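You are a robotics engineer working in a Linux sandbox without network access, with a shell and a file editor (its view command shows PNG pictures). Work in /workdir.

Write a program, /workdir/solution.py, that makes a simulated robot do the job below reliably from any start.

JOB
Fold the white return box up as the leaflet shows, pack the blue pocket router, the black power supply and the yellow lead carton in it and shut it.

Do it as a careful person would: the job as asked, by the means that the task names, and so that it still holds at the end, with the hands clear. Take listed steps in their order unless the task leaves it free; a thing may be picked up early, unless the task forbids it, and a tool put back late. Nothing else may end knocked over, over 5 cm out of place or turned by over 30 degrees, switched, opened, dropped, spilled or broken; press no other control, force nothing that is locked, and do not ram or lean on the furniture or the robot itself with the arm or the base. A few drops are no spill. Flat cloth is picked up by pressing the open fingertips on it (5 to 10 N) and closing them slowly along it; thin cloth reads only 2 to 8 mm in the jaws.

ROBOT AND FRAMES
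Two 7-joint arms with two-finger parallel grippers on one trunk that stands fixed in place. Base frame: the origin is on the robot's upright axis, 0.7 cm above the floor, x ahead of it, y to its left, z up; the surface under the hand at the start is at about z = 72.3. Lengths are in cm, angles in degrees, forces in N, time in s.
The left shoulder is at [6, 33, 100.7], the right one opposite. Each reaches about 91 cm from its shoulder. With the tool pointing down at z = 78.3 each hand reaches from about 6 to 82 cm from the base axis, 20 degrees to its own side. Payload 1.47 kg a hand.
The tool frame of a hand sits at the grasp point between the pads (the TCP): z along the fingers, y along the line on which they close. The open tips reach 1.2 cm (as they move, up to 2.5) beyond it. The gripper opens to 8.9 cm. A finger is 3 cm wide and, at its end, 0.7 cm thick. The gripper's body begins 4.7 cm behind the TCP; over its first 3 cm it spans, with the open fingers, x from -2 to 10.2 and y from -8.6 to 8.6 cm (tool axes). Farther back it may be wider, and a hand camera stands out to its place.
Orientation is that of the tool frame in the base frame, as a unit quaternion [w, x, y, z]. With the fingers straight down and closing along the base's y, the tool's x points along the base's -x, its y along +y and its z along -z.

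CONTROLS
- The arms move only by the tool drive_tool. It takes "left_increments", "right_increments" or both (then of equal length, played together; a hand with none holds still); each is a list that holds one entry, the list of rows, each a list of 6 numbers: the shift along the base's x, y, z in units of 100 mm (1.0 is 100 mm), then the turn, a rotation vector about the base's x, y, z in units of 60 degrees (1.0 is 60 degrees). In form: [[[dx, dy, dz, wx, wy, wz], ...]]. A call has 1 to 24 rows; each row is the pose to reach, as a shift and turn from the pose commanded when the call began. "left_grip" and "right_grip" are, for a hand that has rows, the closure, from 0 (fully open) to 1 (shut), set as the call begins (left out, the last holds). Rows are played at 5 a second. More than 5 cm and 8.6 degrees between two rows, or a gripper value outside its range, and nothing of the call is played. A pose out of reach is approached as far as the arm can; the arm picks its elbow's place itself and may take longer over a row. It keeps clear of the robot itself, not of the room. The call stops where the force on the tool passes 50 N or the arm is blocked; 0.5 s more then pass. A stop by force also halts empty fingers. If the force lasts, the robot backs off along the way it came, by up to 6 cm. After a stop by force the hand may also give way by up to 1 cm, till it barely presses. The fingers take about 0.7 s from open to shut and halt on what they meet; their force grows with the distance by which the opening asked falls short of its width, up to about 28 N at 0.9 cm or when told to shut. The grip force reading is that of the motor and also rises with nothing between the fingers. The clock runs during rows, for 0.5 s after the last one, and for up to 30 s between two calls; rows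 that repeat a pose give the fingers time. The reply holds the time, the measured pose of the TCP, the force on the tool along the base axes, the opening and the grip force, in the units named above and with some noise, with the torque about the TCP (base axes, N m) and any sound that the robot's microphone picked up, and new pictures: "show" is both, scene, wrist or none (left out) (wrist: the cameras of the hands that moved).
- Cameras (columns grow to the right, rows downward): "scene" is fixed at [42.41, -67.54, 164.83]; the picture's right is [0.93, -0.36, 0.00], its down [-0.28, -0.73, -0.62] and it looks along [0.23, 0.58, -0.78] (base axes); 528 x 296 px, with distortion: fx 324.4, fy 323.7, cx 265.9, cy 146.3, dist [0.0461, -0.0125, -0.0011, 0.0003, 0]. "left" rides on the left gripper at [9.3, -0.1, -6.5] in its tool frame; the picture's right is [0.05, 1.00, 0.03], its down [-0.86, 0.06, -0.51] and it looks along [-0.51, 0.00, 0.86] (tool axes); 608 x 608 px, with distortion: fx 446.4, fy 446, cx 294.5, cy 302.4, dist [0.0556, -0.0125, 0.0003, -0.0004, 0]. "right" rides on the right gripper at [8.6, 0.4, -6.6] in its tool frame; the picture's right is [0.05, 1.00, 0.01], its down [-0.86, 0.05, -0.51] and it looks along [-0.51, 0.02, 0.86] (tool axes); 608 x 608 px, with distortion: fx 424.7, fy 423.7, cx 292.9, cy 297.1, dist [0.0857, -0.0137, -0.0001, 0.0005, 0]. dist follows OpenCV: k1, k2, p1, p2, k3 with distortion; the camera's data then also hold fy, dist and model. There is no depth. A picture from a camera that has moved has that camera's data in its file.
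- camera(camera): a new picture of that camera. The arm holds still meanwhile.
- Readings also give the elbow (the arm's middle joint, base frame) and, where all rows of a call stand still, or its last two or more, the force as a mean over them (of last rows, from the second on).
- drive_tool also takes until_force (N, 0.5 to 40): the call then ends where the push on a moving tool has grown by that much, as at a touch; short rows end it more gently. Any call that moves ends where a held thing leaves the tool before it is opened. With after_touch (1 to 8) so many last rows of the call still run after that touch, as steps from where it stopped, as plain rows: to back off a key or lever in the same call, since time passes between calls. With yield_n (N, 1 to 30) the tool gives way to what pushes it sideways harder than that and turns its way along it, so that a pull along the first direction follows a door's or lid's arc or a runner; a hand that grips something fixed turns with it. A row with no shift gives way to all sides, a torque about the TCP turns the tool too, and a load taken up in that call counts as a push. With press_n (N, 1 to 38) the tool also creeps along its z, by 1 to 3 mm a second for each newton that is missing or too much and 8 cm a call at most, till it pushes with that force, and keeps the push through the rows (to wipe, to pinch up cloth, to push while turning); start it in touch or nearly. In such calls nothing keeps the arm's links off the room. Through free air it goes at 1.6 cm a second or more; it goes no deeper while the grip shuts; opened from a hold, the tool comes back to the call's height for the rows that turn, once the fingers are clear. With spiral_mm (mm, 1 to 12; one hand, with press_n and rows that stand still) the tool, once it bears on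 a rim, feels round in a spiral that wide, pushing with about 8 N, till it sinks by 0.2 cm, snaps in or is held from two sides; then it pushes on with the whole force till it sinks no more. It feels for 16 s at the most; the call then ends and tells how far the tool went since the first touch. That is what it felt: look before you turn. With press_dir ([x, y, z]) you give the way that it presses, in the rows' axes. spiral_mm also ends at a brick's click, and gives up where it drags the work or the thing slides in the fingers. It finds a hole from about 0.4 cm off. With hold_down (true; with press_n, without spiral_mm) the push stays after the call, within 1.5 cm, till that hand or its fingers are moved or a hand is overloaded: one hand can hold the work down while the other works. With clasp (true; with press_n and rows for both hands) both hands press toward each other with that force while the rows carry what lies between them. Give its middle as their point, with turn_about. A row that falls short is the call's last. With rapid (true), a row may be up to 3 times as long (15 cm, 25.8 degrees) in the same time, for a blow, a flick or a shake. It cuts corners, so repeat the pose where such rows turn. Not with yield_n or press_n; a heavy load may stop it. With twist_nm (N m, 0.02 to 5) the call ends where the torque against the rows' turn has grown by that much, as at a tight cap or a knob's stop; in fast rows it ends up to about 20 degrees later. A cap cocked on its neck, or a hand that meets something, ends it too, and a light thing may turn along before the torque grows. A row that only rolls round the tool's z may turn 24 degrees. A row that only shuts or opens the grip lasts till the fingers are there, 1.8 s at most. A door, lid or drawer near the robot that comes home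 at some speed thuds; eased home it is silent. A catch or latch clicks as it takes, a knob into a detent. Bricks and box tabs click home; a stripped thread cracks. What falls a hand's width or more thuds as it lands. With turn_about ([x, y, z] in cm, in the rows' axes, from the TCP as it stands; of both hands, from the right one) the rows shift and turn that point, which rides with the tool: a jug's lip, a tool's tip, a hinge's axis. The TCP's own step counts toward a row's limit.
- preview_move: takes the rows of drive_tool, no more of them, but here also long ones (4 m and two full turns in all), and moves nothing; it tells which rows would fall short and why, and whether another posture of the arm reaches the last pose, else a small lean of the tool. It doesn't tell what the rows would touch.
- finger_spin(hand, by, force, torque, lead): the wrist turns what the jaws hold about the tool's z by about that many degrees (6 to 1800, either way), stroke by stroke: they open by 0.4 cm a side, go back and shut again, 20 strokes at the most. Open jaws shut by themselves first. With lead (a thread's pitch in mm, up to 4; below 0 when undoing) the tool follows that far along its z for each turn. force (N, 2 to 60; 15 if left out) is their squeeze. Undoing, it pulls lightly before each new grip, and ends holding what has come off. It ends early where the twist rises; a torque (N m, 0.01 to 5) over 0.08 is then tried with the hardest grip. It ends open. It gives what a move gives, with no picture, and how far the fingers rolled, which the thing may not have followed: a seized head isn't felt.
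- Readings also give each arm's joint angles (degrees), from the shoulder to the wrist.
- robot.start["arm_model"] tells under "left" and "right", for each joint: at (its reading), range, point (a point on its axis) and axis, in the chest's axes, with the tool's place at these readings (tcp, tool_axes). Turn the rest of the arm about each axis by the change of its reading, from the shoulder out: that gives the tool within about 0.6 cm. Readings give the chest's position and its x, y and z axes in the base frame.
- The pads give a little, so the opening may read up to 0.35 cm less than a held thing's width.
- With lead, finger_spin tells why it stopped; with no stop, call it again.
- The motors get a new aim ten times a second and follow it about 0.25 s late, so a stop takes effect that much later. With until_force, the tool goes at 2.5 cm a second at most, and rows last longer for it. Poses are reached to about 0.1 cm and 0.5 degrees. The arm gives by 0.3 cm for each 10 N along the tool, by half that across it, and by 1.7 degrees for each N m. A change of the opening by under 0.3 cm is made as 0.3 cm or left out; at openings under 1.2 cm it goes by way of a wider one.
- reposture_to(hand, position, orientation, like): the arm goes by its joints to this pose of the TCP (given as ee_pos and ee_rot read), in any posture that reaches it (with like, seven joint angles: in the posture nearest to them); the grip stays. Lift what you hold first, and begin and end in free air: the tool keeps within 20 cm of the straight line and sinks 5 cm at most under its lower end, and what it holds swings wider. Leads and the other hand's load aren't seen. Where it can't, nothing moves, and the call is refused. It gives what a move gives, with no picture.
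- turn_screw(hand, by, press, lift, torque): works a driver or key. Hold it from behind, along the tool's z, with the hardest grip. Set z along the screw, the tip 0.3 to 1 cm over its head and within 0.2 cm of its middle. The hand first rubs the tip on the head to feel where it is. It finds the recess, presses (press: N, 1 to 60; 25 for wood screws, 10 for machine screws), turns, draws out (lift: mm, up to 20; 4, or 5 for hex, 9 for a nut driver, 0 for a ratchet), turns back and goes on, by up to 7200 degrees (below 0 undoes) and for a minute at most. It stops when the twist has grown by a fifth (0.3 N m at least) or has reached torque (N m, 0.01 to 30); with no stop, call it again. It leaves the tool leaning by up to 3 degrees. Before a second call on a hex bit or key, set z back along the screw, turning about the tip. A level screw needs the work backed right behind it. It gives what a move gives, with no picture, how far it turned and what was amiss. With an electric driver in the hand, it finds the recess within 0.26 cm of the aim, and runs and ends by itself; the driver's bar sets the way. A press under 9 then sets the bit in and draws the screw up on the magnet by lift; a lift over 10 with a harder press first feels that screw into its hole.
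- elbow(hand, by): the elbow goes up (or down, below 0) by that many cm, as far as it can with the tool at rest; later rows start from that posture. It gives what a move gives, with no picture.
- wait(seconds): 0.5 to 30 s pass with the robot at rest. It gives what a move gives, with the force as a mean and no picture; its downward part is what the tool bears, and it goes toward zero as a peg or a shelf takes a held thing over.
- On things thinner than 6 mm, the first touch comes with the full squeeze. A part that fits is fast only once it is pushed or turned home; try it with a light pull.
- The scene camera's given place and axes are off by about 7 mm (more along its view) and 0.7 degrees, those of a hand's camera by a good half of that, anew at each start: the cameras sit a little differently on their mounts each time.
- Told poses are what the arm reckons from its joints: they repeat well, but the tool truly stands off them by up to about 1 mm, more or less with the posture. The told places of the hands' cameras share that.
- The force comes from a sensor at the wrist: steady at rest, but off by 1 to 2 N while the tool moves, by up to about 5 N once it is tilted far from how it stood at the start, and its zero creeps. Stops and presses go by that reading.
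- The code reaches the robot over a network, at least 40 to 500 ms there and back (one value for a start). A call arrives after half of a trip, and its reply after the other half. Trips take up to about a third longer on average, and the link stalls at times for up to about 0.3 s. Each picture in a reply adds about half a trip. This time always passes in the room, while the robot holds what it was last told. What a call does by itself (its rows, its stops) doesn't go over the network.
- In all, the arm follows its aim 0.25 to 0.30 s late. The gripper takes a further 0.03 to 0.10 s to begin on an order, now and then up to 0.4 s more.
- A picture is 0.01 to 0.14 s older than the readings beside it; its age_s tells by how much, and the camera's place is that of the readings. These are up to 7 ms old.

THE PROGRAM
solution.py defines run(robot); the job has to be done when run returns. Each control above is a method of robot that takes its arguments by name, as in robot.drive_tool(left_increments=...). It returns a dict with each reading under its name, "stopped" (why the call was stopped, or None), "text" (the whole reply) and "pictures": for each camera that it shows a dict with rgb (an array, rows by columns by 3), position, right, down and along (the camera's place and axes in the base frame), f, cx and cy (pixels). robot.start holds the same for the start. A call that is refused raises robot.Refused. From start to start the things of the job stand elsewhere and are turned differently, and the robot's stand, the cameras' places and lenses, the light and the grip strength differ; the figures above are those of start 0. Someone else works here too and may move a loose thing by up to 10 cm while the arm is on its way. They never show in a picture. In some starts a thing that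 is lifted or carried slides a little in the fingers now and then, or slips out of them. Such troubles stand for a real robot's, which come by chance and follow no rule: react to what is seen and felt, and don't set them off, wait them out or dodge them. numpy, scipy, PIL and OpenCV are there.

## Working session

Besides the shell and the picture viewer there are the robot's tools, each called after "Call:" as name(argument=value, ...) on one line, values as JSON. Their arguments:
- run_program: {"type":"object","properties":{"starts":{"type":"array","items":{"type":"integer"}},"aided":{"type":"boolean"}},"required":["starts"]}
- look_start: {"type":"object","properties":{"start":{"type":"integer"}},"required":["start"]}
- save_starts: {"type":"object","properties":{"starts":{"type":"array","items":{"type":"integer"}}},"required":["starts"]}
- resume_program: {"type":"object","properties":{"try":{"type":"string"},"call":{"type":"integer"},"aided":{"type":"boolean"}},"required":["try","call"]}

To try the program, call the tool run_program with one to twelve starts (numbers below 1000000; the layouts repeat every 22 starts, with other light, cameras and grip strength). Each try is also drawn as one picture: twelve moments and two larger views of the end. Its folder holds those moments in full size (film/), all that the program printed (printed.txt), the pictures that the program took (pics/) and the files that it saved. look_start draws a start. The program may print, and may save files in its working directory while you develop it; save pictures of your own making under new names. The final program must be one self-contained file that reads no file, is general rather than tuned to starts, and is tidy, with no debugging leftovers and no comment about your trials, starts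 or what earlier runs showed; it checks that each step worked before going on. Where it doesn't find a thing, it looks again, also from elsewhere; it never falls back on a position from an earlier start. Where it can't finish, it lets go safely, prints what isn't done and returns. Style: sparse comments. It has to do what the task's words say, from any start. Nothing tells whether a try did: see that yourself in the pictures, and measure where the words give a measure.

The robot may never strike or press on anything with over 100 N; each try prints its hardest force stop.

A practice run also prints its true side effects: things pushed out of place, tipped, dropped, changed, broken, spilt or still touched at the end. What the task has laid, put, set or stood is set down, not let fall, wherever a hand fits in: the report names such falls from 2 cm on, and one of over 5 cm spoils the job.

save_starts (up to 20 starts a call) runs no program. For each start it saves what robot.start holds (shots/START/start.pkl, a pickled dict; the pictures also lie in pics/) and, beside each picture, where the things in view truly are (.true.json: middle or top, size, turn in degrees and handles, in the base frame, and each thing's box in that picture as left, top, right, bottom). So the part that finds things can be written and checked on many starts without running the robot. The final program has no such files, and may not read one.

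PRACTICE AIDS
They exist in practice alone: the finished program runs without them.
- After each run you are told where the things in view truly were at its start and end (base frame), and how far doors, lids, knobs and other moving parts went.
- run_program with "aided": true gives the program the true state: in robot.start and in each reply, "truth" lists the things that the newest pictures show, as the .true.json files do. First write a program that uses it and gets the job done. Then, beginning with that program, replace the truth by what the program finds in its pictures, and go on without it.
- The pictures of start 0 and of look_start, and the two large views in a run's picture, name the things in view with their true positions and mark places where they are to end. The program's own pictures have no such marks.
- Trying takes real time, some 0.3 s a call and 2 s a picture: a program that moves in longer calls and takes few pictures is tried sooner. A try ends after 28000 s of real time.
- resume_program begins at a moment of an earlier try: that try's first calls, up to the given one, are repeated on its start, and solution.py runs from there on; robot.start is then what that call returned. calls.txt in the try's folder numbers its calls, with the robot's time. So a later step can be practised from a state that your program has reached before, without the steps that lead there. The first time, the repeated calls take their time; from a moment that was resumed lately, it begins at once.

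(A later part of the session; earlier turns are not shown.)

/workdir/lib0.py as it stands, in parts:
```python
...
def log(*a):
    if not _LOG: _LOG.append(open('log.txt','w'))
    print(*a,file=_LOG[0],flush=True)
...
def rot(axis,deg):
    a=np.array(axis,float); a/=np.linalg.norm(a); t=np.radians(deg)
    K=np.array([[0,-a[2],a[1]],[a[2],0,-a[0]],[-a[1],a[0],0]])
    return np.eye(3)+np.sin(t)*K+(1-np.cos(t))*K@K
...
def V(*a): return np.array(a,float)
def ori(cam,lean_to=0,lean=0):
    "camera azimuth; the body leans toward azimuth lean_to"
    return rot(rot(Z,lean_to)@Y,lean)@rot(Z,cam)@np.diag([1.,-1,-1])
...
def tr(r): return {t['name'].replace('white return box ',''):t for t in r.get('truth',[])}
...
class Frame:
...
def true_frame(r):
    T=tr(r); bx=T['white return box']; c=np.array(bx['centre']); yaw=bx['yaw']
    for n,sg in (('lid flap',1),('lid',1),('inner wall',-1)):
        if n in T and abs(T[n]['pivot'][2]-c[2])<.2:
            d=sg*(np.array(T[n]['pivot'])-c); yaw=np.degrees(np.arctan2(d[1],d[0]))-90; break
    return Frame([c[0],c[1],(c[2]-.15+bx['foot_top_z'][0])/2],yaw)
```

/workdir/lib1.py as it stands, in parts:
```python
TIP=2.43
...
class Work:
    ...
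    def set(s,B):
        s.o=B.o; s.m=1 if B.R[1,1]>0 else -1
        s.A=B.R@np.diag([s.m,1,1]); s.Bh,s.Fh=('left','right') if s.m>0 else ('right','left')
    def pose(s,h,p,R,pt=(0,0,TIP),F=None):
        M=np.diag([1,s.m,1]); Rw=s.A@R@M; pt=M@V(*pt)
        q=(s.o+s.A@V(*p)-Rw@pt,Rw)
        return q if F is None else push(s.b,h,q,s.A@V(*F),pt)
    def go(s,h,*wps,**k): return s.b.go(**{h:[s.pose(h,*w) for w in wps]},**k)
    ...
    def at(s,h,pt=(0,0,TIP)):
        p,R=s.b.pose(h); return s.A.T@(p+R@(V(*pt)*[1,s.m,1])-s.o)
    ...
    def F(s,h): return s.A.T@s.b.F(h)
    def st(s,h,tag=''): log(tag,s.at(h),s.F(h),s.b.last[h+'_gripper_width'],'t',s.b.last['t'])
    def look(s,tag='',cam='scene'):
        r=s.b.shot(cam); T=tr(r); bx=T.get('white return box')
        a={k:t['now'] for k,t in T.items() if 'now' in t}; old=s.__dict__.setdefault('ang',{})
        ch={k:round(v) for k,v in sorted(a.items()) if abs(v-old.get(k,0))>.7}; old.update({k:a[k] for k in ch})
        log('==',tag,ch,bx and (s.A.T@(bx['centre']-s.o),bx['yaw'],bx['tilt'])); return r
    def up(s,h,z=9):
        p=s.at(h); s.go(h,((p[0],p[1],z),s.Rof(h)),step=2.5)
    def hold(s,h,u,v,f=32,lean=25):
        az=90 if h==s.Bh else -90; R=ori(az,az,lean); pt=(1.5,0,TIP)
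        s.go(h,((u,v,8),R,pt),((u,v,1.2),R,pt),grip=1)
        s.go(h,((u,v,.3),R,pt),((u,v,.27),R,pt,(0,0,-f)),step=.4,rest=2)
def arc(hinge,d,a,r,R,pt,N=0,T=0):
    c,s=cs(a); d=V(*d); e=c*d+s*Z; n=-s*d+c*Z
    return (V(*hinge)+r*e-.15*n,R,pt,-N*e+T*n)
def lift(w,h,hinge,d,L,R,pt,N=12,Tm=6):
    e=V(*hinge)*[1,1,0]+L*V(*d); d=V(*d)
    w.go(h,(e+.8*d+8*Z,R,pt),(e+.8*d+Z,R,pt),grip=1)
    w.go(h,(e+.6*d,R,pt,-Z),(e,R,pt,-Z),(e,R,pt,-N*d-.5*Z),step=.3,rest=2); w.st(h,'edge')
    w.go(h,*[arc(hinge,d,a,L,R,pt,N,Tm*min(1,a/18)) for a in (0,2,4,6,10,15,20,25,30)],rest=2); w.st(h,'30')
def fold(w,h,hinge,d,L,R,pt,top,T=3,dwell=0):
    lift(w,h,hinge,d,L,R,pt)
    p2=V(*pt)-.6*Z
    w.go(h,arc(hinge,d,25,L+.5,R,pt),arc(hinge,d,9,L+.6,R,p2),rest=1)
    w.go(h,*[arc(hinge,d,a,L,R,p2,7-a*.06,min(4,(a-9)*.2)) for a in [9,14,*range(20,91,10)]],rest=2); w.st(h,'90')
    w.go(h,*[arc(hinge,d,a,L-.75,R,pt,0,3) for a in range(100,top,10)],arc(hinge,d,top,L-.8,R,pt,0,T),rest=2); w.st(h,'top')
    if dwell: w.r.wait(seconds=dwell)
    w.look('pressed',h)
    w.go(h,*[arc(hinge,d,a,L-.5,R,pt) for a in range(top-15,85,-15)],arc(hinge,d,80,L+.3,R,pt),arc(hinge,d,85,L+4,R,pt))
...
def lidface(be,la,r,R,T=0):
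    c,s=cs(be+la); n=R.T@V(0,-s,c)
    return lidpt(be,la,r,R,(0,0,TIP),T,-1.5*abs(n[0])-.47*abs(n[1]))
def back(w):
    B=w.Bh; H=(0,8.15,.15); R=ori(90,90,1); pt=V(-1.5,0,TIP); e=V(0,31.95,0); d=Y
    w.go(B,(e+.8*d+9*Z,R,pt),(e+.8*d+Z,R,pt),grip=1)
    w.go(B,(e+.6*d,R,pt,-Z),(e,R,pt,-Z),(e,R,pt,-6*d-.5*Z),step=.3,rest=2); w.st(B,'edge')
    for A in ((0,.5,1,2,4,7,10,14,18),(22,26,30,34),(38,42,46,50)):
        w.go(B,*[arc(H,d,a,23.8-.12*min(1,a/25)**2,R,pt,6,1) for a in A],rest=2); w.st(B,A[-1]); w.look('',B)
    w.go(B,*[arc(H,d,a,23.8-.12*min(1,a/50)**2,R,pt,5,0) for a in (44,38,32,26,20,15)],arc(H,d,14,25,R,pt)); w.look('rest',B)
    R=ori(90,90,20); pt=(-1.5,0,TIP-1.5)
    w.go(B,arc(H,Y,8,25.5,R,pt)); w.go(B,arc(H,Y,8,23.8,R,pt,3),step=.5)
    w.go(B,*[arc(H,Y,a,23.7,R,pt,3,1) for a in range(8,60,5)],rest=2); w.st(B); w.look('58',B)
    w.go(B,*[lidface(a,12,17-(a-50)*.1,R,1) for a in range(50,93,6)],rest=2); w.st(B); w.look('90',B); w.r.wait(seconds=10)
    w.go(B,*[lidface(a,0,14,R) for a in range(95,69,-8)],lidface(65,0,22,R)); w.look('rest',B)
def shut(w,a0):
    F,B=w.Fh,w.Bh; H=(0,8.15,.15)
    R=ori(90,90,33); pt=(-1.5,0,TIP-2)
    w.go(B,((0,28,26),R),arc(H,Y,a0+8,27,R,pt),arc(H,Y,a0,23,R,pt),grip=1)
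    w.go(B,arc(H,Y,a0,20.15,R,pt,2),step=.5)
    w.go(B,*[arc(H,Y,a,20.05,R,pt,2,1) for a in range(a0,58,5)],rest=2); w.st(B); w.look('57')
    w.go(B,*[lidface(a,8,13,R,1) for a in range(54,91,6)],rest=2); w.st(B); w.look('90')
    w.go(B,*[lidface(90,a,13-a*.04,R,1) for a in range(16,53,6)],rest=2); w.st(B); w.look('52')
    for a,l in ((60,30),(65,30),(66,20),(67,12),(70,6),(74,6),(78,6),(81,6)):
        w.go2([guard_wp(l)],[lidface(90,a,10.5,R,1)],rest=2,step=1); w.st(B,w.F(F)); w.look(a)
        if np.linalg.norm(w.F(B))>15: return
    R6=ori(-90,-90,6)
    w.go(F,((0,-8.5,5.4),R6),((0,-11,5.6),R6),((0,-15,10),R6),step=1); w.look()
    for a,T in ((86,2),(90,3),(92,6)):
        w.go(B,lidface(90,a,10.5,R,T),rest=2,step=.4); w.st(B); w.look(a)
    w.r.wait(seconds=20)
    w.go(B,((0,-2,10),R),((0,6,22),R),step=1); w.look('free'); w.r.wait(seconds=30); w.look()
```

```bash
cd /workdir && python3 - <<'E'
s=open('lib1.py').read()
a=s.index('def back(w):'); b=s.index('def shut(')
s=s[:a]+'''def back(w):
    B=w.Bh; H=(0,8.15,.15); R=ori(90,90,1); pt=V(-1.5,0,TIP); e=V(0,31.95,0); d=Y
    w.go(B,(e+.8*d+9*Z,R,pt),(e+.8*d+Z,R,pt),grip=1)
    w.go(B,(e+.6*d,R,pt,-Z),(e,R,pt,-Z),(e,R,pt,-6*d-.5*Z),step=.3,rest=2); w.st(B,'edge')
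    w.go(B,*[arc(H,d,a,23.8,ori(90,90,l),pt-k*Z,N,1) for a,l,k,N in ((0,1,0,6),(.5,1,0,6),(1,2,0,6),(2,6,0,6),(4,15,0,6),(7,27,0,6),(10,35,0,6),(14,35,.5,5),(18,35,1.2,4),(22,35,2,3),(30,33,2.5,2))],rest=2); w.st(B); w.look('30',B)
    R=ori(90,90,30)
    w.go(B,*[arc(H,Y,a,23.7,R,pt-3*Z,2,1) for a in range(35,60,5)],rest=2); w.st(B); w.look('58',B)
    w.go(B,*[lidface(a,10,17-(a-50)*.1,R,1) for a in range(50,93,6)],rest=2); w.st(B); w.look('90')
    w.go(B,*[lidface(a,0,14,R) for a in range(95,69,-8)],lidface(65,0,22,R),lidface(50,0,23,R),lidface(35,0,24,R),lidface(30,0,27,R)); w.look('rest')
'''+s[b:]
open('lib1.py','w').write(s)
E
cat > exp.py <<'E'
def lid_frame(w):
    T=tr(w.look()); T.update(tr(w.look('',w.Bh))); d=np.array(T['lid flap']['pivot'])-T['back wall']['pivot']; yaw=np.degrees(np.arctan2(d[1],d[0]))-90
    o=np.array(T['lid']['centre'])-20.5*rot(Z,yaw)@Y; o[2]=72.78; w.set(Frame(o,yaw)); log(o,yaw)
def run(robot):
    w=Work(robot,Frame([54.9,-11.0,72.78],.7)); F,B=w.Fh,w.Bh
    w.hold(F,0,-4,lean=15); w.up(B,12); w.set(true_frame(w.look()))
    back(w)
    w.go(B,((0,34,22),ori(90))); w.up(F,14); R=ori(-90,-90,20); pt=(1.5,0,TIP)
    w.go(F,((0,8,17),R,pt),((0,17,14),R,pt)); w.look('above'); w.go(F,((0,17,1),R,pt),step=1); w.look('rocked')
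    w.go(F,((0,17,.3),R,pt),((0,17,.27),R,pt,(0,0,-32)),step=.4,rest=2); w.st(F); lid_frame(w)
    w.go(B,((5,28,12),ori(90)))
    for s in (1,-1):
        fold(w,B,(s*9.7,23,.15),(s,0,0),3.9,rot(Y,s)@ori(90),(0,-s*.47,TIP),172,5); w.look('wing'); w.go(B,((0,29,10),ori(90)))
    lid_frame(w)
    fold(w,B,(0,28.15,.15),(0,1,0),3.8,ori(90,90,1),(-1.5,0,TIP),125,4); w.look('flap')
    w.go(B,((0,35,24),ori(90))); w.go(F,((0,17,.3),R,pt),((0,17,2),R,pt),((0,12,18),R,pt),step=1.5); w.look('free')
    R=ori(-90); w.go(F,((0,3,20),R)); w.go(F,((0,3,1),R),step=1); w.go(F,((0,3,.3),R,(0,0,TIP),(0,0,-3))); w.up(F,10); w.set(true_frame(w.look('back'))); log(w.o,w.A)
E
cat lib0.py am.py lib1.py exp.py > solution.py
```

```text
(no output)
```

Call:
resume_program(try="026_start7", call=108, aided=true)

```text
start 7: the program ran to its end; ended at 366 s after 63 calls; force stops 0; side effects: none; picture: runs/032_start7/film.png
truly, at the start (base frame, cm): white return box middle [55.1, -11.3, 72.9], turned 3.0 degrees; blue pocket router middle [51.0, -36.8, 73.8], turned 72.0 degrees; white return box inside top [55.1, -11.1, 73.1], turned 3.0 degrees; black power supply middle [58.2, 32.3, 73.9], turned -36.0 degrees; yellow lead carton middle [66.0, -35.7, 73.9], turned 14.0 degrees; white return box left lid wing middle [42.6, 8.9, 72.9], turned to 0.0 degrees (shut 90.0, open 0.0); white return box lid middle [54.1, 9.2, 72.9], turned to 0.0 degrees (shut 90.0, open 0.0); white return box left back ear middle [42.1, -1.5, 72.9], turned to 0.0 degrees (shut 90.0, open 0.0); white return box back wall middle [54.6, -0.8, 72.9], turned to -0.0 degrees (shut 90.0, open 0.0); white return box lid flap middle [53.6, 18.7, 72.9], turned to 0.0 degrees (shut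 90.0, open 0.0); white return box left side middle [42.6, -12.0, 72.9], turned to 0.0 degrees (shut 90.0, open 0.0); white return box right lid wing middle [65.6, 10.1, 72.9], turned to 0.0 degrees (shut 90.0, open 0.0); white return box right back ear middle [67.1, -0.2, 72.9], turned to 0.0 degrees (shut 90.0, open 0.0); white return box left front ear middle [43.2, -22.7, 72.9], turned to -0.0 degrees (shut 90.0, open 0.0); white return box inner wall middle [55.9, -27.1, 72.9], turned to 0.0 degrees (shut 90.0, open 0.0); white return box wall top middle [55.8, -24.5, 72.9], turned to -0.0 degrees (shut 90.0, open 0.0)
truly, at the end (base frame, cm): white return box middle [54.3, -11.4, 73.0], turned 0.0 degrees; blue pocket router middle [51.0, -36.8, 73.8], turned 72.0 degrees; white return box inside top [54.3, -11.2, 73.1], turned 0.0 degrees; black power supply middle [58.2, 32.3, 73.9], turned -36.0 degrees; yellow lead carton middle [66.0, -35.7, 73.9], turned 14.0 degrees; white return box right back ear middle [61.8, -3.3, 75.3], turned to 83.8 degrees (shut 90.0, open 0.0); white return box wall top middle [54.3, -19.3, 77.6], turned to 92.2 degrees (shut 90.0, open 0.0); white return box left back ear middle [46.8, -3.3, 75.3], turned to 83.7 degrees (shut 90.0, open 0.0); white return box back wall middle [54.3, -0.9, 72.9], turned to -0.0 degrees (shut 90.0, open 0.0); white return box right side middle [64.4, -11.4, 75.3], turned to 90.1 degrees (shut 90.0, open 0.0); white return box inner wall middle [54.3, -18.9, 75.3], turned to 86.9 degrees (shut 90.0, open 0.0); white return box left side middle [44.2, -11.4, 75.3], turned to 90.0 degrees (shut 90.0, open 0.0); white return box front wall middle [54.3, -19.6, 75.3], turned to 89.4 degrees (shut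 90.0, open 0.0); white return box lid middle [54.4, 9.1, 73.4], turned to 3.2 degrees (shut 90.0, open 0.0); white return box right lid wing middle [65.9, 9.4, 73.4], turned to 0.1 degrees (shut 90.0, open 0.0); white return box left lid wing middle [42.8, 9.4, 73.4], turned to 0.1 degrees (shut 90.0, open 0.0)
truly, parts that move: white return box left lid wing turns from 90 (shut) to 0 (open) degrees: 0 at the start, 0 to 0.1 on the way, 0.1 at the end; white return box lid turns from 90 (shut) to 0 (open) degrees: 0 at the start, 0 to 3.2 on the way, 3.2 at the end; white return box left back ear turns from 90 (shut) to 0 (open) degrees: 0 at the start, 0 to 83.7 on the way, 83.7 at the end; white return box back wall turns from 90 (shut) to 0 (open) degrees: -0 at the start, -1.9 to -0 on the way, -0 at the end; white return box lid flap turns from 90 (shut) to 0 (open) degrees: 0 at the start, 0 to 123.8 on the way, 65.6 at the end; white return box left side turns from 90 (shut) to 0 (open) degrees: 0 at the start, 0 to 90 on the way, 90 at the end; white return box right lid wing turns from 90 (shut) to 0 (open) degrees: 0 at the start, 0 to 0.1 on the way, 0.1 at the end; white return box right back ear turns from 90 (shut) to 0 (open) degrees: 0 at the start, 0 to 83.8 on the way, 83.8 at the end
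```

```bash
cd /workdir && ./L
```

```text
runs/032_start7
== {fr wall: 89, inner wall: 87, L bk ear: 84, L fr ear: 90, L side: 90, R bk ear: 84, R fr ear: 90, R side: 90, wall top: 92} (([0. , 0.1 , 0.12]), 1.0, 0)
edge [-0.08 33.53 0.13] [-1.14 8.05 0.47] 0.0 t 250.8
 [-0.14 28.47 9.23] [-0.2 0.27 0.16] 0.0 t 254.9
== 30 {lid: 3, lid flap: 11} (([ 0.1 , -0.2 , 0.12]), 0.0, 0)
 [-0.16 21.46 16.26] [-0.14 -0.1 -0.54] 0.0 t 257.8
== 58 {} (([ 0.1 , -0.2 , 0.12]), 0.0, 0)
 [-0.12 6.44 17.78] [ 0.29 -0.33 -0.54] 0.0 t 261.3
== 90 {} (([ 0.1 , -0.2 , 0.12]), 0.0, 0)
== rest {} (([ 0.1 , -0.2 , 0.12]), 0.0, 0)
== above {} (([-0.5 , -0.29, 0.22]), 0.0, 0)
== rocked {} (([-0.5 , -0.29, 0.22]), 0.0, 0)
 [ 0.05 18.42 0.77] [-0.31 -0.19 33.1 ] 0.0 t 280.8
== {bk wall: -2, lid: 2} (([-0.5 , -0.29, 0.32]), 0.0, 0)
== {} (([-0.5 , -0.29, 0.32]), 0.0, 0)
[ 54.4 -11.2 72.78] -0.2864765102770832
edge [13.55 22.96 0.27] [2.77 0.89 5.95] 0.0 t 289.7
30 [12.64 22.82 1.62] [ 0.01 0.06 -0.34] 0.0 t 293.6
90 [ 9.86 22.97 3.37] [ 0.11 0.06 -0.26] 0.0 t 298.4
top [ 6.83 23.05 0.53] [-0.09 -0.12 -0.49] 0.0 t 301.5
== pressed {} (([ 0. , -0. , 0.32]), 0.0, 0)
== wing {} (([ 0. , -0. , 0.32]), 0.0, 0)
edge [-13.24 22.93 0.55] [-0.1 -0.21 -0.2 ] 0.0 t 314.7
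30 [-12.76 22.95 2.54] [-0.31 -0.16 -0.48] 0.0 t 317.8
90 [-10.08 23.03 3.65] [-0.1 -0.03 -0.41] 0.0 t 322.5
top [-7.3 23.09 0.66] [-0.18 -0.15 -0.27] 0.0 t 325.6
== pressed {} (([ 0. , -0. , 0.32]), 0.0, 0)
== wing {} (([ 0. , -0. , 0.32]), 0.0, 0)
== {} (([ 0. , -0. , 0.32]), 0.0, 0)
== {} (([ 0. , -0. , 0.32]), 0.0, 0)
[ 54.4 -11.2 72.78] -0.2864765102770832
edge [-0.04 33.49 0.22] [-0.59 12.24 1.11] 0.0 t 337.1
30 [-0.04 32.49 2.21] [-0.01 6.8 0.22] 0.0 t 340.2
90 [-0.14 29.76 3.39] [ 0.13 3.57 -1.76] 0.0 t 345.1
top [-0.08 28. 2.89] [-0.5 2.96 1.45] 0.0 t 347.1
== pressed {lid flap: 124} (([ 0. , -0. , 0.32]), 0.0, 0)
== flap {lid flap: 66} (([ 0. , -0. , 0.32]), 0.0, 0)
== free {} (([-0.1 , -0.2 , 0.22]), 0.0, 0)
== bk {bk wall: 0, lid: 3} (([-0.1 , -0.2 , 0.22]), 0.0, 0)
[ 54.3 -11.4 72.82] [[1. 0. 0.]
 [0. 1. 0.]
 [0. 0. 1.]]
171 366.0 s camera
```

```bash
cd /workdir && cp exp.py exp_z.py && cat > exp.py <<'E'
def run(robot):
    w=Work(robot,Frame([54.9,-11.0,72.78],.7)); F,B=w.Fh,w.Bh
    w.hold(F,0,-4,lean=15); w.up(B,12); w.set(true_frame(w.look()))
    H=(0,8.15,.15); R=ori(90,90,1); pt=V(-1.5,0,TIP); e=V(0,31.95,0); d=Y
    w.go(B,(e+.8*d+9*Z,R,pt),(e+.8*d+Z,R,pt),grip=1)
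    w.go(B,(e+.6*d,R,pt,-Z),(e,R,pt,-Z),(e,R,pt,-4*d-.5*Z),step=.3,rest=2); w.st(B,'edge')
    for a,l,k,N in ((1,2,0,4),(2,6,0,4),(4,15,0,4),(7,27,0,4),(10,38,0,4),(12,48,0,4),(13,50,.3,3),(14,50,.7,3),(16,50,1.2,2),(20,48,2,2),(30,40,2.5,2)):
        w.go(B,arc(H,d,a,23.8,ori(90,90,l),pt-k*Z,N,1),rest=2,step=.4); log(a,w.at(B,pt-k*Z),w.F(B)); w.look('',B)
E
cat lib0.py am.py lib1.py exp.py > solution.py
```

```text
(no output)
```

Call:
resume_program(try="026_start7", call=108, aided=true)

```text
start 7: the program ran to its end; ended at 277 s after 28 calls; force stops 0; side effects: return box is still touched; picture: runs/033_start7/film.png
truly, at the start (base frame, cm): white return box middle [55.1, -11.3, 72.9], turned 3.0 degrees; blue pocket router middle [51.0, -36.8, 73.8], turned 72.0 degrees; white return box inside top [55.1, -11.1, 73.1], turned 3.0 degrees; black power supply middle [58.2, 32.3, 73.9], turned -36.0 degrees; yellow lead carton middle [66.0, -35.7, 73.9], turned 14.0 degrees; white return box left lid wing middle [42.6, 8.9, 72.9], turned to 0.0 degrees (shut 90.0, open 0.0); white return box lid middle [54.1, 9.2, 72.9], turned to 0.0 degrees (shut 90.0, open 0.0); white return box left back ear middle [42.1, -1.5, 72.9], turned to 0.0 degrees (shut 90.0, open 0.0); white return box back wall middle [54.6, -0.8, 72.9], turned to -0.0 degrees (shut 90.0, open 0.0); white return box lid flap middle [53.6, 18.7, 72.9], turned to 0.0 degrees (shut 90.0, open 0.0); white return box left side middle [42.6, -12.0, 72.9], turned to 0.0 degrees (shut 90.0, open 0.0); white return box right lid wing middle [65.6, 10.1, 72.9], turned to 0.0 degrees (shut 90.0, open 0.0); white return box right back ear middle [67.1, -0.2, 72.9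], turned to 0.0 degrees (shut 90.0, open 0.0); white return box left front ear middle [43.2, -22.7, 72.9], turned to -0.0 degrees (shut 90.0, open 0.0); white return box inner wall middle [55.9, -27.1, 72.9], turned to 0.0 degrees (shut 90.0, open 0.0); white return box wall top middle [55.8, -24.5, 72.9], turned to -0.0 degrees (shut 90.0, open 0.0)
truly, at the end (base frame, cm): white return box middle [55.0, -11.1, 72.9], turned 0.0 degrees; blue pocket router middle [51.0, -36.8, 73.8], turned 72.0 degrees; white return box inside top [55.0, -10.9, 73.1], turned 0.0 degrees; yellow lead carton middle [66.0, -35.7, 73.9], turned 14.0 degrees; white return box inner wall middle [55.0, -18.5, 75.3], turned to 86.9 degrees (shut 90.0, open 0.0); white return box front wall middle [55.0, -19.2, 75.3], turned to 89.4 degrees (shut 90.0, open 0.0); white return box wall top middle [55.0, -18.9, 77.6], turned to 92.3 degrees (shut 90.0, open 0.0); white return box left front ear middle [47.8, -18.9, 75.3], turned to 89.6 degrees (shut 90.0, open 0.0); white return box right front ear middle [62.3, -18.9, 75.3], turned to 89.6 degrees (shut 90.0, open 0.0); white return box lid flap middle [54.9, 18.9, 73.7], turned to 22.0 degrees (shut 90.0, open 0.0); white return box left side middle [44.9, -11.1, 75.3], turned to 90.0 degrees (shut 90.0, open 0.0); white return box right side middle [65.2, -11.0, 75.3], turned to 90.1 degrees (shut 90.0, open 0.0); white return box right back ear middle [62.5, -2.9, 75.3], turned to 83.8 degrees (shut 90.0, open 0.0); white return box left back ear middle [47.5, -3.0, 75.3], turned to 83.7 degrees (shut 90.0, open 0.0); white return box back wall middle [55.0, -0.5, 72.9], turned to -0.0 degrees (shut 90.0, open 0.0); white return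 box lid middle [54.9, 9.5, 73.0], turned to 0.2 degrees (shut 90.0, open 0.0)
truly, parts that move: white return box left lid wing turns from 90 (shut) to 0 (open) degrees: 0 at the start, 0 to 0 on the way, 0 at the end; white return box lid turns from 90 (shut) to 0 (open) degrees: 0 at the start, 0 to 12.6 on the way, 0.2 at the end; white return box left back ear turns from 90 (shut) to 0 (open) degrees: 0 at the start, 0 to 83.7 on the way, 83.7 at the end; white return box back wall turns from 90 (shut) to 0 (open) degrees: -0 at the start, -0 to 5.7 on the way, -0 at the end; white return box lid flap turns from 90 (shut) to 0 (open) degrees: 0 at the start, 0 to 22 on the way, 22 at the end; white return box left side turns from 90 (shut) to 0 (open) degrees: 0 at the start, 0 to 90 on the way, 90 at the end; white return box right lid wing turns from 90 (shut) to 0 (open) degrees: 0 at the start, 0 to 0 on the way, 0 at the end; white return box right back ear turns from 90 (shut) to 0 (open) degrees: 0 at the start, 0 to 83.8 on the way, 83.8 at the end
```

```bash
cd /workdir && ./L
```

```text
runs/033_start7
== {fr wall: 89, inner wall: 87, L bk ear: 84, L fr ear: 90, L side: 90, R bk ear: 84, R fr ear: 90, R side: 90, wall top: 92} (([0. , 0.1 , 0.12]), 1.0, 0)
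edge [-0.09 33.53 0.14] [-0.33 6.3 -0.19] 0.0 t 250.8
1 [-0.09 32.03 0.66] [-0.25 6.3 -0.31]
== {lid: 1} (([0. , 0. , 0.12]), 1.0, 0)
2 [-0.09 32. 1.01] [-1.19 5.69 -0.53]
== {bk wall: 1} (([0. , 0. , 0.12]), 1.0, 0)
4 [-0.06 31.95 1.91] [-0.55 6.65 -0.47]
== {bk wall: 2, lid: 3} (([-0. , -0.1 , 0.12]), 1.0, 0)
7 [-0.04 31.78 3.23] [-0.03 7.13 0.06]
== {bk wall: 3, lid: 5} (([-0. , -0.1 , 0.12]), 1.0, 0)
10 [-0.01 31.56 4.52] [-0.58 6.09 0.16]
== {bk wall: 5, lid: 7, lid flap: 1} (([-0. , -0.1 , 0.12]), 1.0, 0)
12 [-0. 31.37 5.33] [-0.23 5.15 0.19]
== {bk wall: 6, lid: 8} (([ 0.1 , -0.1 , 0.12]), 1.0, 0)
13 [-0.01 31.53 5.81] [-0.43 7.39 0.84]
== {lid flap: 2} (([ 0.1 , -0.1 , 0.12]), 1.0, 0)
14 [ 0.02 31.76 6.16] [-2.14 11.75 2.03]
== {lid: 9, lid flap: 3} (([ 0.1 , -0.1 , 0.12]), 1.0, 0)
16 [ 0.13 31.9 7.05] [-2.14 14.15 2.96]
== {bk wall: 4, lid: 13, lid flap: 7} (([ 0.1 , -0.1 , 0.12]), 0.0, 0)
20 [-0.15 30.28 8.35] [0.6 1.91 0. ]
== {bk wall: 0, lid: 0, lid flap: 22} (([ 0.1 , -0.2 , 0.12]), 0.0, 0)
30 [-0.17 28.6 12.13] [-0.05 -0.09 -0.47]
== {} (([ 0.1 , -0.2 , 0.12]), 0.0, 0)
136 276.9 s camera
```

```bash
cd /workdir
python3 - <<'E'
s=open('lib1.py').read()
a=s.index('def back(w):'); b=s.index('def shut(')
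s=s[:a]+'''def back(w):
    F,B=w.Fh,w.Bh; R=ori(90,90,1); pt=V(-1.5,0,TIP); d=Y; Hf=(0,28.15,.15)
    lift(w,B,Hf,d,3.8,R,pt,10,4)
    w.go(B,*[arc(Hf,d,a,3.8,R,pt,10,4) for a in (35,40,45)],rest=1); w.st(B)
    w.go(B,arc(Hf,d,35,4.4,R,pt),arc(Hf,d,15,4.6,R,pt)); w.look('preset',B)
    w.up(F,9); w.go(F,((0,-3,9),ori(-90,-90,15))); w.hold(F,0,-3,f=15,lean=15); w.set(true_frame(w.look()))
    H=(0,8.15,.15)
    w.go(B,((0,32.6,.45),ori(90,90,5),pt),((0,31.8,.45),ori(90,90,5),pt,(0,-2,0)),step=.3,rest=2); w.st(B,'under')
    for A in (((3,8,.6,3),(5,18,.6,3),(8,30,.6,3)),((11,40,.8,2),(14,40,1.4,2),(18,38,2,2),(22,35,2.5,2),(30,33,3,2))):
        w.go(B,*[arc(H,d,a,23.6,ori(90,90,l),pt-k*Z,N,1) for a,l,k,N in A],rest=2); w.st(B); w.look(A[-1],B)
    R=ori(90,90,30)
    w.go(B,*[arc(H,Y,a,23.5,R,pt-3*Z,2,1) for a in range(35,60,5)],rest=2); w.st(B); w.look('58',B)
    w.go(B,*[lidface(a,10,17-(a-50)*.1,R,1) for a in range(50,93,6)],rest=2); w.st(B); w.look('90')
    w.go(B,*[lidface(a,0,14,R) for a in range(95,69,-8)],lidface(65,0,22,R),lidface(50,0,23,R),lidface(35,0,24,R),lidface(30,0,27,R)); w.look('rest')
'''+s[b:]
open('lib1.py','w').write(s)
s=open('exp_z.py').read()
s=s.replace("w.hold(F,0,-4,lean=15); w.up(B,12); w.set(true_frame(w.look()))","w.up(B,12); w.go(B,((0,30,12),ori(90))); w.go(F,((0,0,13),ori(-90)),((0,15,13),ori(-90))); w.hold(F,0,17,lean=15); w.set(true_frame(w.look()))")
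open('exp.py','w').write(s)
E
cat lib0.py am.py lib1.py exp.py > solution.py
```

```text
(no output)
```

Call:
resume_program(try="026_start7", call=108, aided=true)

```text
start 7: the program ran to its end; ended at 391 s after 77 calls; force stops 0; side effects: none; picture: runs/034_start7/film.png
truly, at the start (base frame, cm): white return box middle [55.1, -11.3, 72.9], turned 3.0 degrees; blue pocket router middle [51.0, -36.8, 73.8], turned 72.0 degrees; white return box inside top [55.1, -11.1, 73.1], turned 3.0 degrees; black power supply middle [58.2, 32.3, 73.9], turned -36.0 degrees; yellow lead carton middle [66.0, -35.7, 73.9], turned 14.0 degrees; white return box left lid wing middle [42.6, 8.9, 72.9], turned to 0.0 degrees (shut 90.0, open 0.0); white return box lid middle [54.1, 9.2, 72.9], turned to 0.0 degrees (shut 90.0, open 0.0); white return box left back ear middle [42.1, -1.5, 72.9], turned to 0.0 degrees (shut 90.0, open 0.0); white return box back wall middle [54.6, -0.8, 72.9], turned to -0.0 degrees (shut 90.0, open 0.0); white return box lid flap middle [53.6, 18.7, 72.9], turned to 0.0 degrees (shut 90.0, open 0.0); white return box left side middle [42.6, -12.0, 72.9], turned to 0.0 degrees (shut 90.0, open 0.0); white return box right lid wing middle [65.6, 10.1, 72.9], turned to 0.0 degrees (shut 90.0, open 0.0); white return box right back ear middle [67.1, -0.2, 72.9], turned to 0.0 degrees (shut 90.0, open 0.0); white return box left front ear middle [43.2, -22.7, 72.9], turned to -0.0 degrees (shut 90.0, open 0.0); white return box inner wall middle [55.9, -27.1, 72.9], turned to 0.0 degrees (shut 90.0, open 0.0); white return box wall top middle [55.8, -24.5, 72.9], turned to -0.0 degrees (shut 90.0, open 0.0)
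truly, at the end (base frame, cm): white return box middle [53.9, -10.5, 72.9], turned 1.0 degrees; blue pocket router middle [51.0, -36.8, 73.8], turned 72.0 degrees; white return box inside top [53.9, -10.4, 73.1], turned 1.0 degrees; black power supply middle [58.2, 32.3, 73.9], turned -36.0 degrees; yellow lead carton middle [66.0, -35.7, 73.9], turned 14.0 degrees; white return box right back ear middle [61.2, -2.3, 75.3], turned to 83.7 degrees (shut 90.0, open 0.0); white return box wall top middle [54.0, -18.4, 77.6], turned to 92.2 degrees (shut 90.0, open 0.0); white return box left back ear middle [46.2, -2.6, 75.3], turned to 83.6 degrees (shut 90.0, open 0.0); white return box back wall middle [53.7, 0.0, 73.0], turned to 0.0 degrees (shut 90.0, open 0.0); white return box right side middle [64.0, -10.4, 75.3], turned to 90.1 degrees (shut 90.0, open 0.0); white return box inner wall middle [54.0, -18.0, 75.3], turned to 86.9 degrees (shut 90.0, open 0.0); white return box left side middle [43.7, -10.7, 75.3], turned to 90.0 degrees (shut 90.0, open 0.0); white return box front wall middle [54.0, -18.7, 75.3], turned to 89.4 degrees (shut 90.0, open 0.0); white return box lid middle [53.5, 10.0, 73.0], turned to -0.0 degrees (shut 90.0, open 0.0); white return box right lid wing middle [65.0, 10.5, 73.0], turned to 0.1 degrees (shut 90.0, open 0.0); white return box left lid wing middle [42.0, 10.1, 73.0], turned to 0.1 degrees (shut 90.0, open 0.0)
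truly, parts that move: white return box left lid wing turns from 90 (shut) to 0 (open) degrees: 0 at the start, 0 to 0.1 on the way, 0.1 at the end; white return box lid turns from 90 (shut) to 0 (open) degrees: 0 at the start, 0 to 0 on the way, -0 at the end; white return box left back ear turns from 90 (shut) to 0 (open) degrees: 0 at the start, 0 to 83.7 on the way, 83.6 at the end; white return box back wall turns from 90 (shut) to 0 (open) degrees: -0 at the start, -0 to -0 on the way, 0 at the end; white return box lid flap turns from 90 (shut) to 0 (open) degrees: 0 at the start, 0 to 1 on the way, 1 at the end; white return box left side turns from 90 (shut) to 0 (open) degrees: 0 at the start, 0 to 90 on the way, 90 at the end; white return box right lid wing turns from 90 (shut) to 0 (open) degrees: 0 at the start, 0 to 0.1 on the way, 0.1 at the end; white return box right back ear turns from 90 (shut) to 0 (open) degrees: 0 at the start, 0 to 83.8 on the way, 83.7 at the end
```

```bash
cd /workdir && ./L
```

```text
runs/034_start7
== {fr wall: 89, inner wall: 87, L bk ear: 84, L side: 90, R bk ear: 84, R side: 90, wall top: 92} (([-0.39, 0.9 , 0.22]), 1.0, 0)
edge [-0.15 33.59 0.13] [-0.85 13.29 0.09] 0.0 t 255.3
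30 [-0.12 32.08 2.11] [ 0.06 -0.09 -0.64] 0.0 t 258.4
 [-0.23 31.59 2.72] [-0. -0.3 -0.4] 0.0 t 260.1
== preset {} (([0. , 0. , 0.18]), 1.0, 0)
== {} (([-0.4 , -0.29, 0.08]), 1.0, 0)
under [-0.04 33.07 0.51] [-0.29 0.03 -0.46] 0.0 t 273.6
 [-0.1 32.21 2.26] [ 0.03 -0.5 -0.44] 0.0 t 275.9
== (8, 30, 0.6, 3) {} (([0. , 0. , 0.12]), 1.0, 0)
 [-0.11 28.06 8.67] [-0.01 -0.36 -0.35] 0.0 t 279.0
== (30, 33, 3, 2) {L fr ear: 90, R fr ear: 90} (([0. , 0. , 0.12]), 1.0, 0)
 [-0.13 21.39 16.11] [-0.02 -0.11 -0.29] 0.0 t 281.8
== 58 {} (([0. , 0. , 0.12]), 1.0, 0)
 [-0.09 6.41 17.85] [ 0.2 -0.22 -0.54] 0.0 t 285.3
== 90 {} (([0. , 0. , 0.12]), 1.0, 0)
== rest {} (([0. , 0. , 0.12]), 1.0, 0)
== above {} (([-0.2 , -0.1 , 0.12]), 1.0, 0)
== rocked {} (([-0.2 , -0.1 , 0.12]), 1.0, 0)
 [ 0.11 18.33 0.76] [-0.48 -0.87 33.17] 0.0 t 303.8
== {} (([-0.2 , -0.1 , 0.12]), 1.0, 0)
== {} (([-0.2 , -0.1 , 0.12]), 1.0, 0)
[ 54.01 -10.5 72.78] 1.1457628381751022
edge [13.55 22.84 0.28] [2.63 1.36 5.71] 0.0 t 313.3
30 [12.57 22.76 1.63] [ 0.1 -0.1 -0.24] 0.0 t 316.4
90 [ 9.87 22.97 3.4 ] [-0.1 0.02 -0.42] 0.0 t 321.2
top [ 6.8 23.05 0.53] [ 0.08 -0.3 -0.57] 0.0 t 324.3
== pressed {} (([-0.11, -0. , 0.22]), 1.0, 0)
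== wing {} (([-0.11, -0. , 0.22]), 1.0, 0)
edge [-13.32 22.89 0.47] [-0.09 -0.2 -0.28] 0.0 t 338.0
30 [-12.78 22.9 2.49] [-0.05 -0.05 -0.38] 0.0 t 341.2
90 [-10.16 23. 3.65] [-0.12 -0.19 -0.19] 0.0 t 345.9
top [-7.32 23.07 0.66] [-0.05 -0.05 -0.24] 0.0 t 349.1
== pressed {} (([-0.11, -0. , 0.22]), 1.0, 0)
== wing {} (([-0.11, -0. , 0.22]), 1.0, 0)
== {} (([-0.11, -0. , 0.22]), 1.0, 0)
== {} (([-0.11, -0. , 0.22]), 1.0, 0)
[ 54.01 -10.5 72.78] 1.1457628381751022
edge [-0.16 33.58 0.15] [ 0.38 13.35 -0.22] 0.0 t 361.6
30 [-0.18 31.98 2.11] [-0.09 -0.3 -0.51] 0.0 t 364.7
90 [-0.19 29.41 3.43] [-0.04 -0.2 -0.2 ] 0.0 t 369.5
top [-0.18 27.76 2.76] [ 0.09 0.05 -0.6 ] 0.0 t 371.6
== pressed {lid flap: 1} (([-0.11, -0. , 0.22]), 1.0, 0)
== flap {} (([-0.11, -0. , 0.22]), 1.0, 0)
== free {} (([-0.11, -0. , 0.22]), 1.0, 0)
== bk {} (([-0.11, -0. , 0.12]), 1.0, 0)
[ 53.9 -10.5 72.78] [[ 1. -0.02 0. ]
 [ 0.02 1. 0. ]
 [ 0. 0. 1. ]]
185 391.1 s camera
```

```bash
cd /workdir
python3 - <<'E'
s=open('lib1.py').read()
a=s.index('def lift('); b=s.index('def fold(')
s=s[:a]+'''def catch(w,h,e,d,R,pt,N):
    e=V(*e); d=V(*d); p=e+.9*d
    w.go(h,(p+8*Z,R,pt),(p+Z,R,pt),grip=1,rest=2); f0=w.F(h)
    for i in range(5):
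        w.go(h,(p,R,pt,-3*Z),step=.4,rest=2); f=w.F(h)-f0; q=w.at(h,pt); log(' down',q,f)
        p[2]=q[2]
        if f[2]>1.5: break
    e[2]=p[2]; e=e+.1*d
    for i in range(6):
        a=w.pose(h,e,R,pt,-2*Z); b=w.pose(h,e,R,pt,-2*Z-8*d); b[0][2]=min(a[0][2],b[0][2])
        w.b.go(**{h:[a,b]},step=.3,rest=2); f=w.F(h)-f0; q=w.at(h,pt); log(' in',q,f)
        e+=d*((q-e)@d)
        if f@d>.8*f[2]+2: break
    w.go(h,(e,R,pt,-N*d-2*Z),step=.3,rest=2); q=w.at(h,pt); log(' edge',q,w.F(h)-f0)
    return e+d*((q-e)@d)
def lift(w,h,hinge,d,L,R,pt,N=12,Tm=6):
    e=V(*hinge)*[1,1,0]+L*V(*d); d=V(*d)
    hinge=V(*hinge)+catch(w,h,e,d,R,pt,N)-e
    w.go(h,*[arc(hinge,d,a,L,R,pt,N,Tm*min(1,a/18)) for a in (0,2,4,6,10,15,20,25,30)],rest=2); w.st(h,'30')
    return hinge
'''+s[b:]
s=s.replace("def fold(w,h,hinge,d,L,R,pt,top,T=3,dwell=0):\n    lift(w,h,hinge,d,L,R,pt)","def fold(w,h,hinge,d,L,R,pt,top,T=3,dwell=0,pre=True):\n    if pre: hinge=lift(w,h,hinge,d,L,R,pt)")
s=s.replace("    lift(w,B,Hf,d,3.8,R,pt,10,4)","    Hf=lift(w,B,Hf,d,3.8,R,pt,10,4)")
open('lib1.py','w').write(s)
s=open('exp.py').read()
s=s.replace("fold(w,B,(0,28.15,.15),(0,1,0),3.8,ori(90,90,1),(-1.5,0,TIP),125,4)","w.go(B,((0,34,8),ori(90))); fold(w,B,(0,28.15,.15),(0,1,0),3.8,ori(90,90,1),(-1.5,0,TIP),125,4,pre=False)")
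open('exp.py','w').write(s)
E
cat lib0.py am.py lib1.py exp.py > solution.py
```

```text
(no output)
```

Call:
resume_program(try="026_start7", call=108, aided=true)

```text
start 7: the program ran to its end; ended at 432 s after 103 calls; force stops 0; side effects: none; picture: runs/035_start7/film.png
truly, at the start (base frame, cm): white return box middle [55.1, -11.3, 72.9], turned 3.0 degrees; blue pocket router middle [51.0, -36.8, 73.8], turned 72.0 degrees; white return box inside top [55.1, -11.1, 73.1], turned 3.0 degrees; black power supply middle [58.2, 32.3, 73.9], turned -36.0 degrees; yellow lead carton middle [66.0, -35.7, 73.9], turned 14.0 degrees; white return box left lid wing middle [42.6, 8.9, 72.9], turned to 0.0 degrees (shut 90.0, open 0.0); white return box lid middle [54.1, 9.2, 72.9], turned to 0.0 degrees (shut 90.0, open 0.0); white return box left back ear middle [42.1, -1.5, 72.9], turned to 0.0 degrees (shut 90.0, open 0.0); white return box back wall middle [54.6, -0.8, 72.9], turned to -0.0 degrees (shut 90.0, open 0.0); white return box lid flap middle [53.6, 18.7, 72.9], turned to 0.0 degrees (shut 90.0, open 0.0); white return box left side middle [42.6, -12.0, 72.9], turned to 0.0 degrees (shut 90.0, open 0.0); white return box right lid wing middle [65.6, 10.1, 72.9], turned to 0.0 degrees (shut 90.0, open 0.0); white return box right back ear middle [67.1, -0.2, 72.9], turned to 0.0 degrees (shut 90.0, open 0.0); white return box left front ear middle [43.2, -22.7, 72.9], turned to -0.0 degrees (shut 90.0, open 0.0); white return box inner wall middle [55.9, -27.1, 72.9], turned to 0.0 degrees (shut 90.0, open 0.0); white return box wall top middle [55.8, -24.5, 72.9], turned to -0.0 degrees (shut 90.0, open 0.0)
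truly, at the end (base frame, cm): white return box middle [53.9, -10.5, 72.9], turned 1.0 degrees; blue pocket router middle [51.0, -36.8, 73.8], turned 72.0 degrees; white return box inside top [53.9, -10.3, 73.1], turned 1.0 degrees; black power supply middle [58.2, 32.3, 73.9], turned -36.0 degrees; yellow lead carton middle [66.0, -35.7, 73.9], turned 14.0 degrees; white return box left back ear middle [46.2, -2.5, 75.3], turned to 83.6 degrees (shut 90.0, open 0.0); white return box right back ear middle [61.3, -2.3, 75.3], turned to 83.7 degrees (shut 90.0, open 0.0); white return box wall top middle [54.1, -18.4, 77.6], turned to 92.2 degrees (shut 90.0, open 0.0); white return box back wall middle [53.7, 0.0, 73.0], turned to 0.0 degrees (shut 90.0, open 0.0); white return box left side middle [43.8, -10.7, 75.3], turned to 90.0 degrees (shut 90.0, open 0.0); white return box right side middle [64.1, -10.3, 75.3], turned to 90.1 degrees (shut 90.0, open 0.0); white return box inner wall middle [54.1, -18.0, 75.3], turned to 86.9 degrees (shut 90.0, open 0.0); white return box front wall middle [54.1, -18.7, 75.3], turned to 89.4 degrees (shut 90.0, open 0.0); white return box lid middle [53.5, 10.0, 73.0], turned to -0.0 degrees (shut 90.0, open 0.0); white return box left lid wing middle [42.0, 10.1, 73.0], turned to 0.1 degrees (shut 90.0, open 0.0); white return box right lid wing middle [65.0, 10.5, 73.0], turned to 0.1 degrees (shut 90.0, open 0.0)
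truly, parts that move: white return box left lid wing turns from 90 (shut) to 0 (open) degrees: 0 at the start, 0 to 0.1 on the way, 0.1 at the end; white return box lid turns from 90 (shut) to 0 (open) degrees: 0 at the start, 0 to 0 on the way, -0 at the end; white return box left back ear turns from 90 (shut) to 0 (open) degrees: 0 at the start, 0 to 83.7 on the way, 83.6 at the end; white return box back wall turns from 90 (shut) to 0 (open) degrees: -0 at the start, -0 to -0 on the way, 0 at the end; white return box lid flap turns from 90 (shut) to 0 (open) degrees: 0 at the start, 0 to 1 on the way, 1 at the end; white return box left side turns from 90 (shut) to 0 (open) degrees: 0 at the start, 0 to 90 on the way, 90 at the end; white return box right lid wing turns from 90 (shut) to 0 (open) degrees: 0 at the start, 0 to 0.1 on the way, 0.1 at the end; white return box right back ear turns from 90 (shut) to 0 (open) degrees: 0 at the start, 0 to 83.8 on the way, 83.7 at the end
```

```bash
cd /workdir && ./L
```

```text
runs/035_start7
== {fr wall: 89, inner wall: 87, L bk ear: 84, L side: 90, R bk ear: 84, R side: 90, wall top: 92} (([-0.39, 1. , 0.22]), 1.0, 0)
 down [-0.22 32.82 0.03] [-0.42 0.07 0.52]
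 down [-0.22 32.82 0.04] [-0.44 0.08 0.49]
 down [-0.22 32.82 0.04] [-0.42 0.08 0.51]
 down [-0.22 32.81 0.04] [-0.41 0.08 0.49]
 down [-0.22 32.82 0.04] [-0.41 0.08 0.5 ]
 in [-0.16 32.04 0.13] [-0.73 9.1 1.75]
 edge [-0.16 32.04 0.13] [-0.84 11.99 2.27]
30 [-0.15 32.23 2.14] [ 0.01 0.05 -0.37] 0.0 t 268.1
 [-0.25 31.71 2.79] [ 0. 0.2 -0.2] 0.0 t 269.9
== preset {lid flap: 1} (([0. , 0. , 0.18]), 1.0, 0)
== {} (([-0.41, -0.39, 0.08]), 1.0, 0)
under [-0.04 33.11 0.56] [-0.14 0.07 -0.22] 0.0 t 283.4
 [-0.06 32.27 2.26] [ 0.06 -0.24 -0.46] 0.0 t 285.7
== (8, 30, 0.6, 3) {} (([0. , 0. , 0.12]), 1.0, 0)
 [-0.12 28.06 8.67] [-0.15 -0.42 -0.26] 0.0 t 288.7
== (30, 33, 3, 2) {L fr ear: 90, R fr ear: 90} (([0. , 0. , 0.12]), 1.0, 0)
 [-0.09 21.31 16.15] [ 0.02 -0.4 -0.34] 0.0 t 291.5
== 58 {} (([0. , 0. , 0.12]), 1.0, 0)
 [-0.11 6.41 17.84] [ 0.19 -0.43 -0.72] 0.0 t 294.9
== 90 {} (([0. , 0. , 0.12]), 1.0, 0)
== rest {} (([0. , 0. , 0.12]), 1.0, 0)
== above {} (([-0.1 , -0.1 , 0.12]), 1.0, 0)
== rocked {} (([-0.1 , -0.1 , 0.12]), 1.0, 0)
 [ 0.09 18.36 0.76] [ 0.23 0.02 31.75] 0.0 t 313.9
== {} (([-0.1 , -0.1 , 0.12]), 1.0, 0)
== {} (([-0.1 , -0.1 , 0.12]), 1.0, 0)
[ 53.91 -10.4 72.78] 0.8593722436446853
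 down [14.25 23.04 0.06] [-0.22 0.22 0.33]
 down [14.26 23.05 0.07] [-0.21 0.12 0.28]
 down [14.34 23.05 0.04] [-0.02 0.08 0.39]
 down [14.34 23.06 0.04] [-0.17 -0.02 0.56]
 down [14.34 23.06 0.04] [-0.19 0. 0.55]
 in [13.36 22.94 0.27] [2.77 0.71 5.14]
 in [12.97 22.93 0.31] [2.18 0.86 5.7 ]
 in [12.59 22.93 0.29] [3.14 0.5 6.22]
 in [12.19 22.93 0.31] [2.25 0.78 6.12]
 in [11.89 22.91 0.3 ] [2.75 1.18 5.97]
 in [11.57 22.92 0.3 ] [2.96 0.55 6.45]
 edge [11.06 22.91 0.3 ] [3.46 0.29 7.03]
30 [10. 22.78 1.65] [-0. -0.13 -0.48] 0.0 t 347.2
90 [ 7.34 22.95 3.45] [ 0.06 0.01 -0.21] 0.0 t 352.0
top [ 4.22 23.02 0.55] [ 0.29 0.15 -0.33] 0.0 t 355.1
== pressed {} (([ 0.09, -0.1 , 0.22]), 1.0, 0)
== wing {} (([ 0.09, -0.1 , 0.22]), 1.0, 0)
 down [-14.63 23.02 0.08] [0.14 0.5 0.47]
 down [-14.67 23.01 0.11] [0.15 0.54 0.56]
 down [-14.66 23.01 0.11] [0.07 0.58 0.63]
 down [-14.66 23.01 0.11] [0.09 0.58 0.61]
 down [-14.66 23.02 0.11] [0.07 0.61 0.64]
 in [-13.17 22.94 0.34] [-0.69 0.21 2.24]
 in [-12.82 22.93 0.31] [-1.59 -0.06 3.36]
 in [-12.49 22.96 0.29] [-2.52 0.29 4.48]
 in [-12.23 22.99 0.29] [-2.35 -0.04 4.66]
 in [-11.96 22.96 0.33] [-2.42 0.59 4.19]
 in [-11.68 23. 0.31] [-2.2 -0.01 3.81]
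 edge [-10.99 22.95 0.56] [-0.46 0.49 0.31]
30 [-10.16 22.88 2.67] [-0.13 -0.03 -0.41] 0.0 t 390.1
90 [-7.54 23.01 3.83] [ 0.27 -0.18 -0.36] 0.0 t 395.0
top [-4.75 23.07 0.8 ] [-0.12 0.12 -0.33] 0.0 t 398.1
== pressed {} (([ 0.09, -0.1 , 0.22]), 1.0, 0)
== wing {} (([ 0.09, -0.1 , 0.22]), 1.0, 0)
== {} (([ 0.09, -0.1 , 0.22]), 1.0, 0)
== {} (([ 0.09, -0.1 , 0.22]), 1.0, 0)
[ 53.91 -10.4 72.78] 0.8593722436446853
90 [-0.15 29.54 3.47] [-0.04 0.01 -0.22] 0.0 t 410.2
top [-0.23 27.85 2.76] [ 0.15 -0.06 -0.31] 0.0 t 412.3
== pressed {} (([ 0.09, -0.1 , 0.22]), 1.0, 0)
== flap {} (([ 0.09, -0.1 , 0.22]), 1.0, 0)
== free {} (([-0.01, -0.1 , 0.22]), 1.0, 0)
== bk {} (([-0.01, -0.1 , 0.12]), 1.0, 0)
[ 53.9 -10.5 72.78] [[ 1. -0.02 0. ]
 [ 0.02 1. 0. ]
 [ 0. 0. 1. ]]
211 431.9 s camera
```

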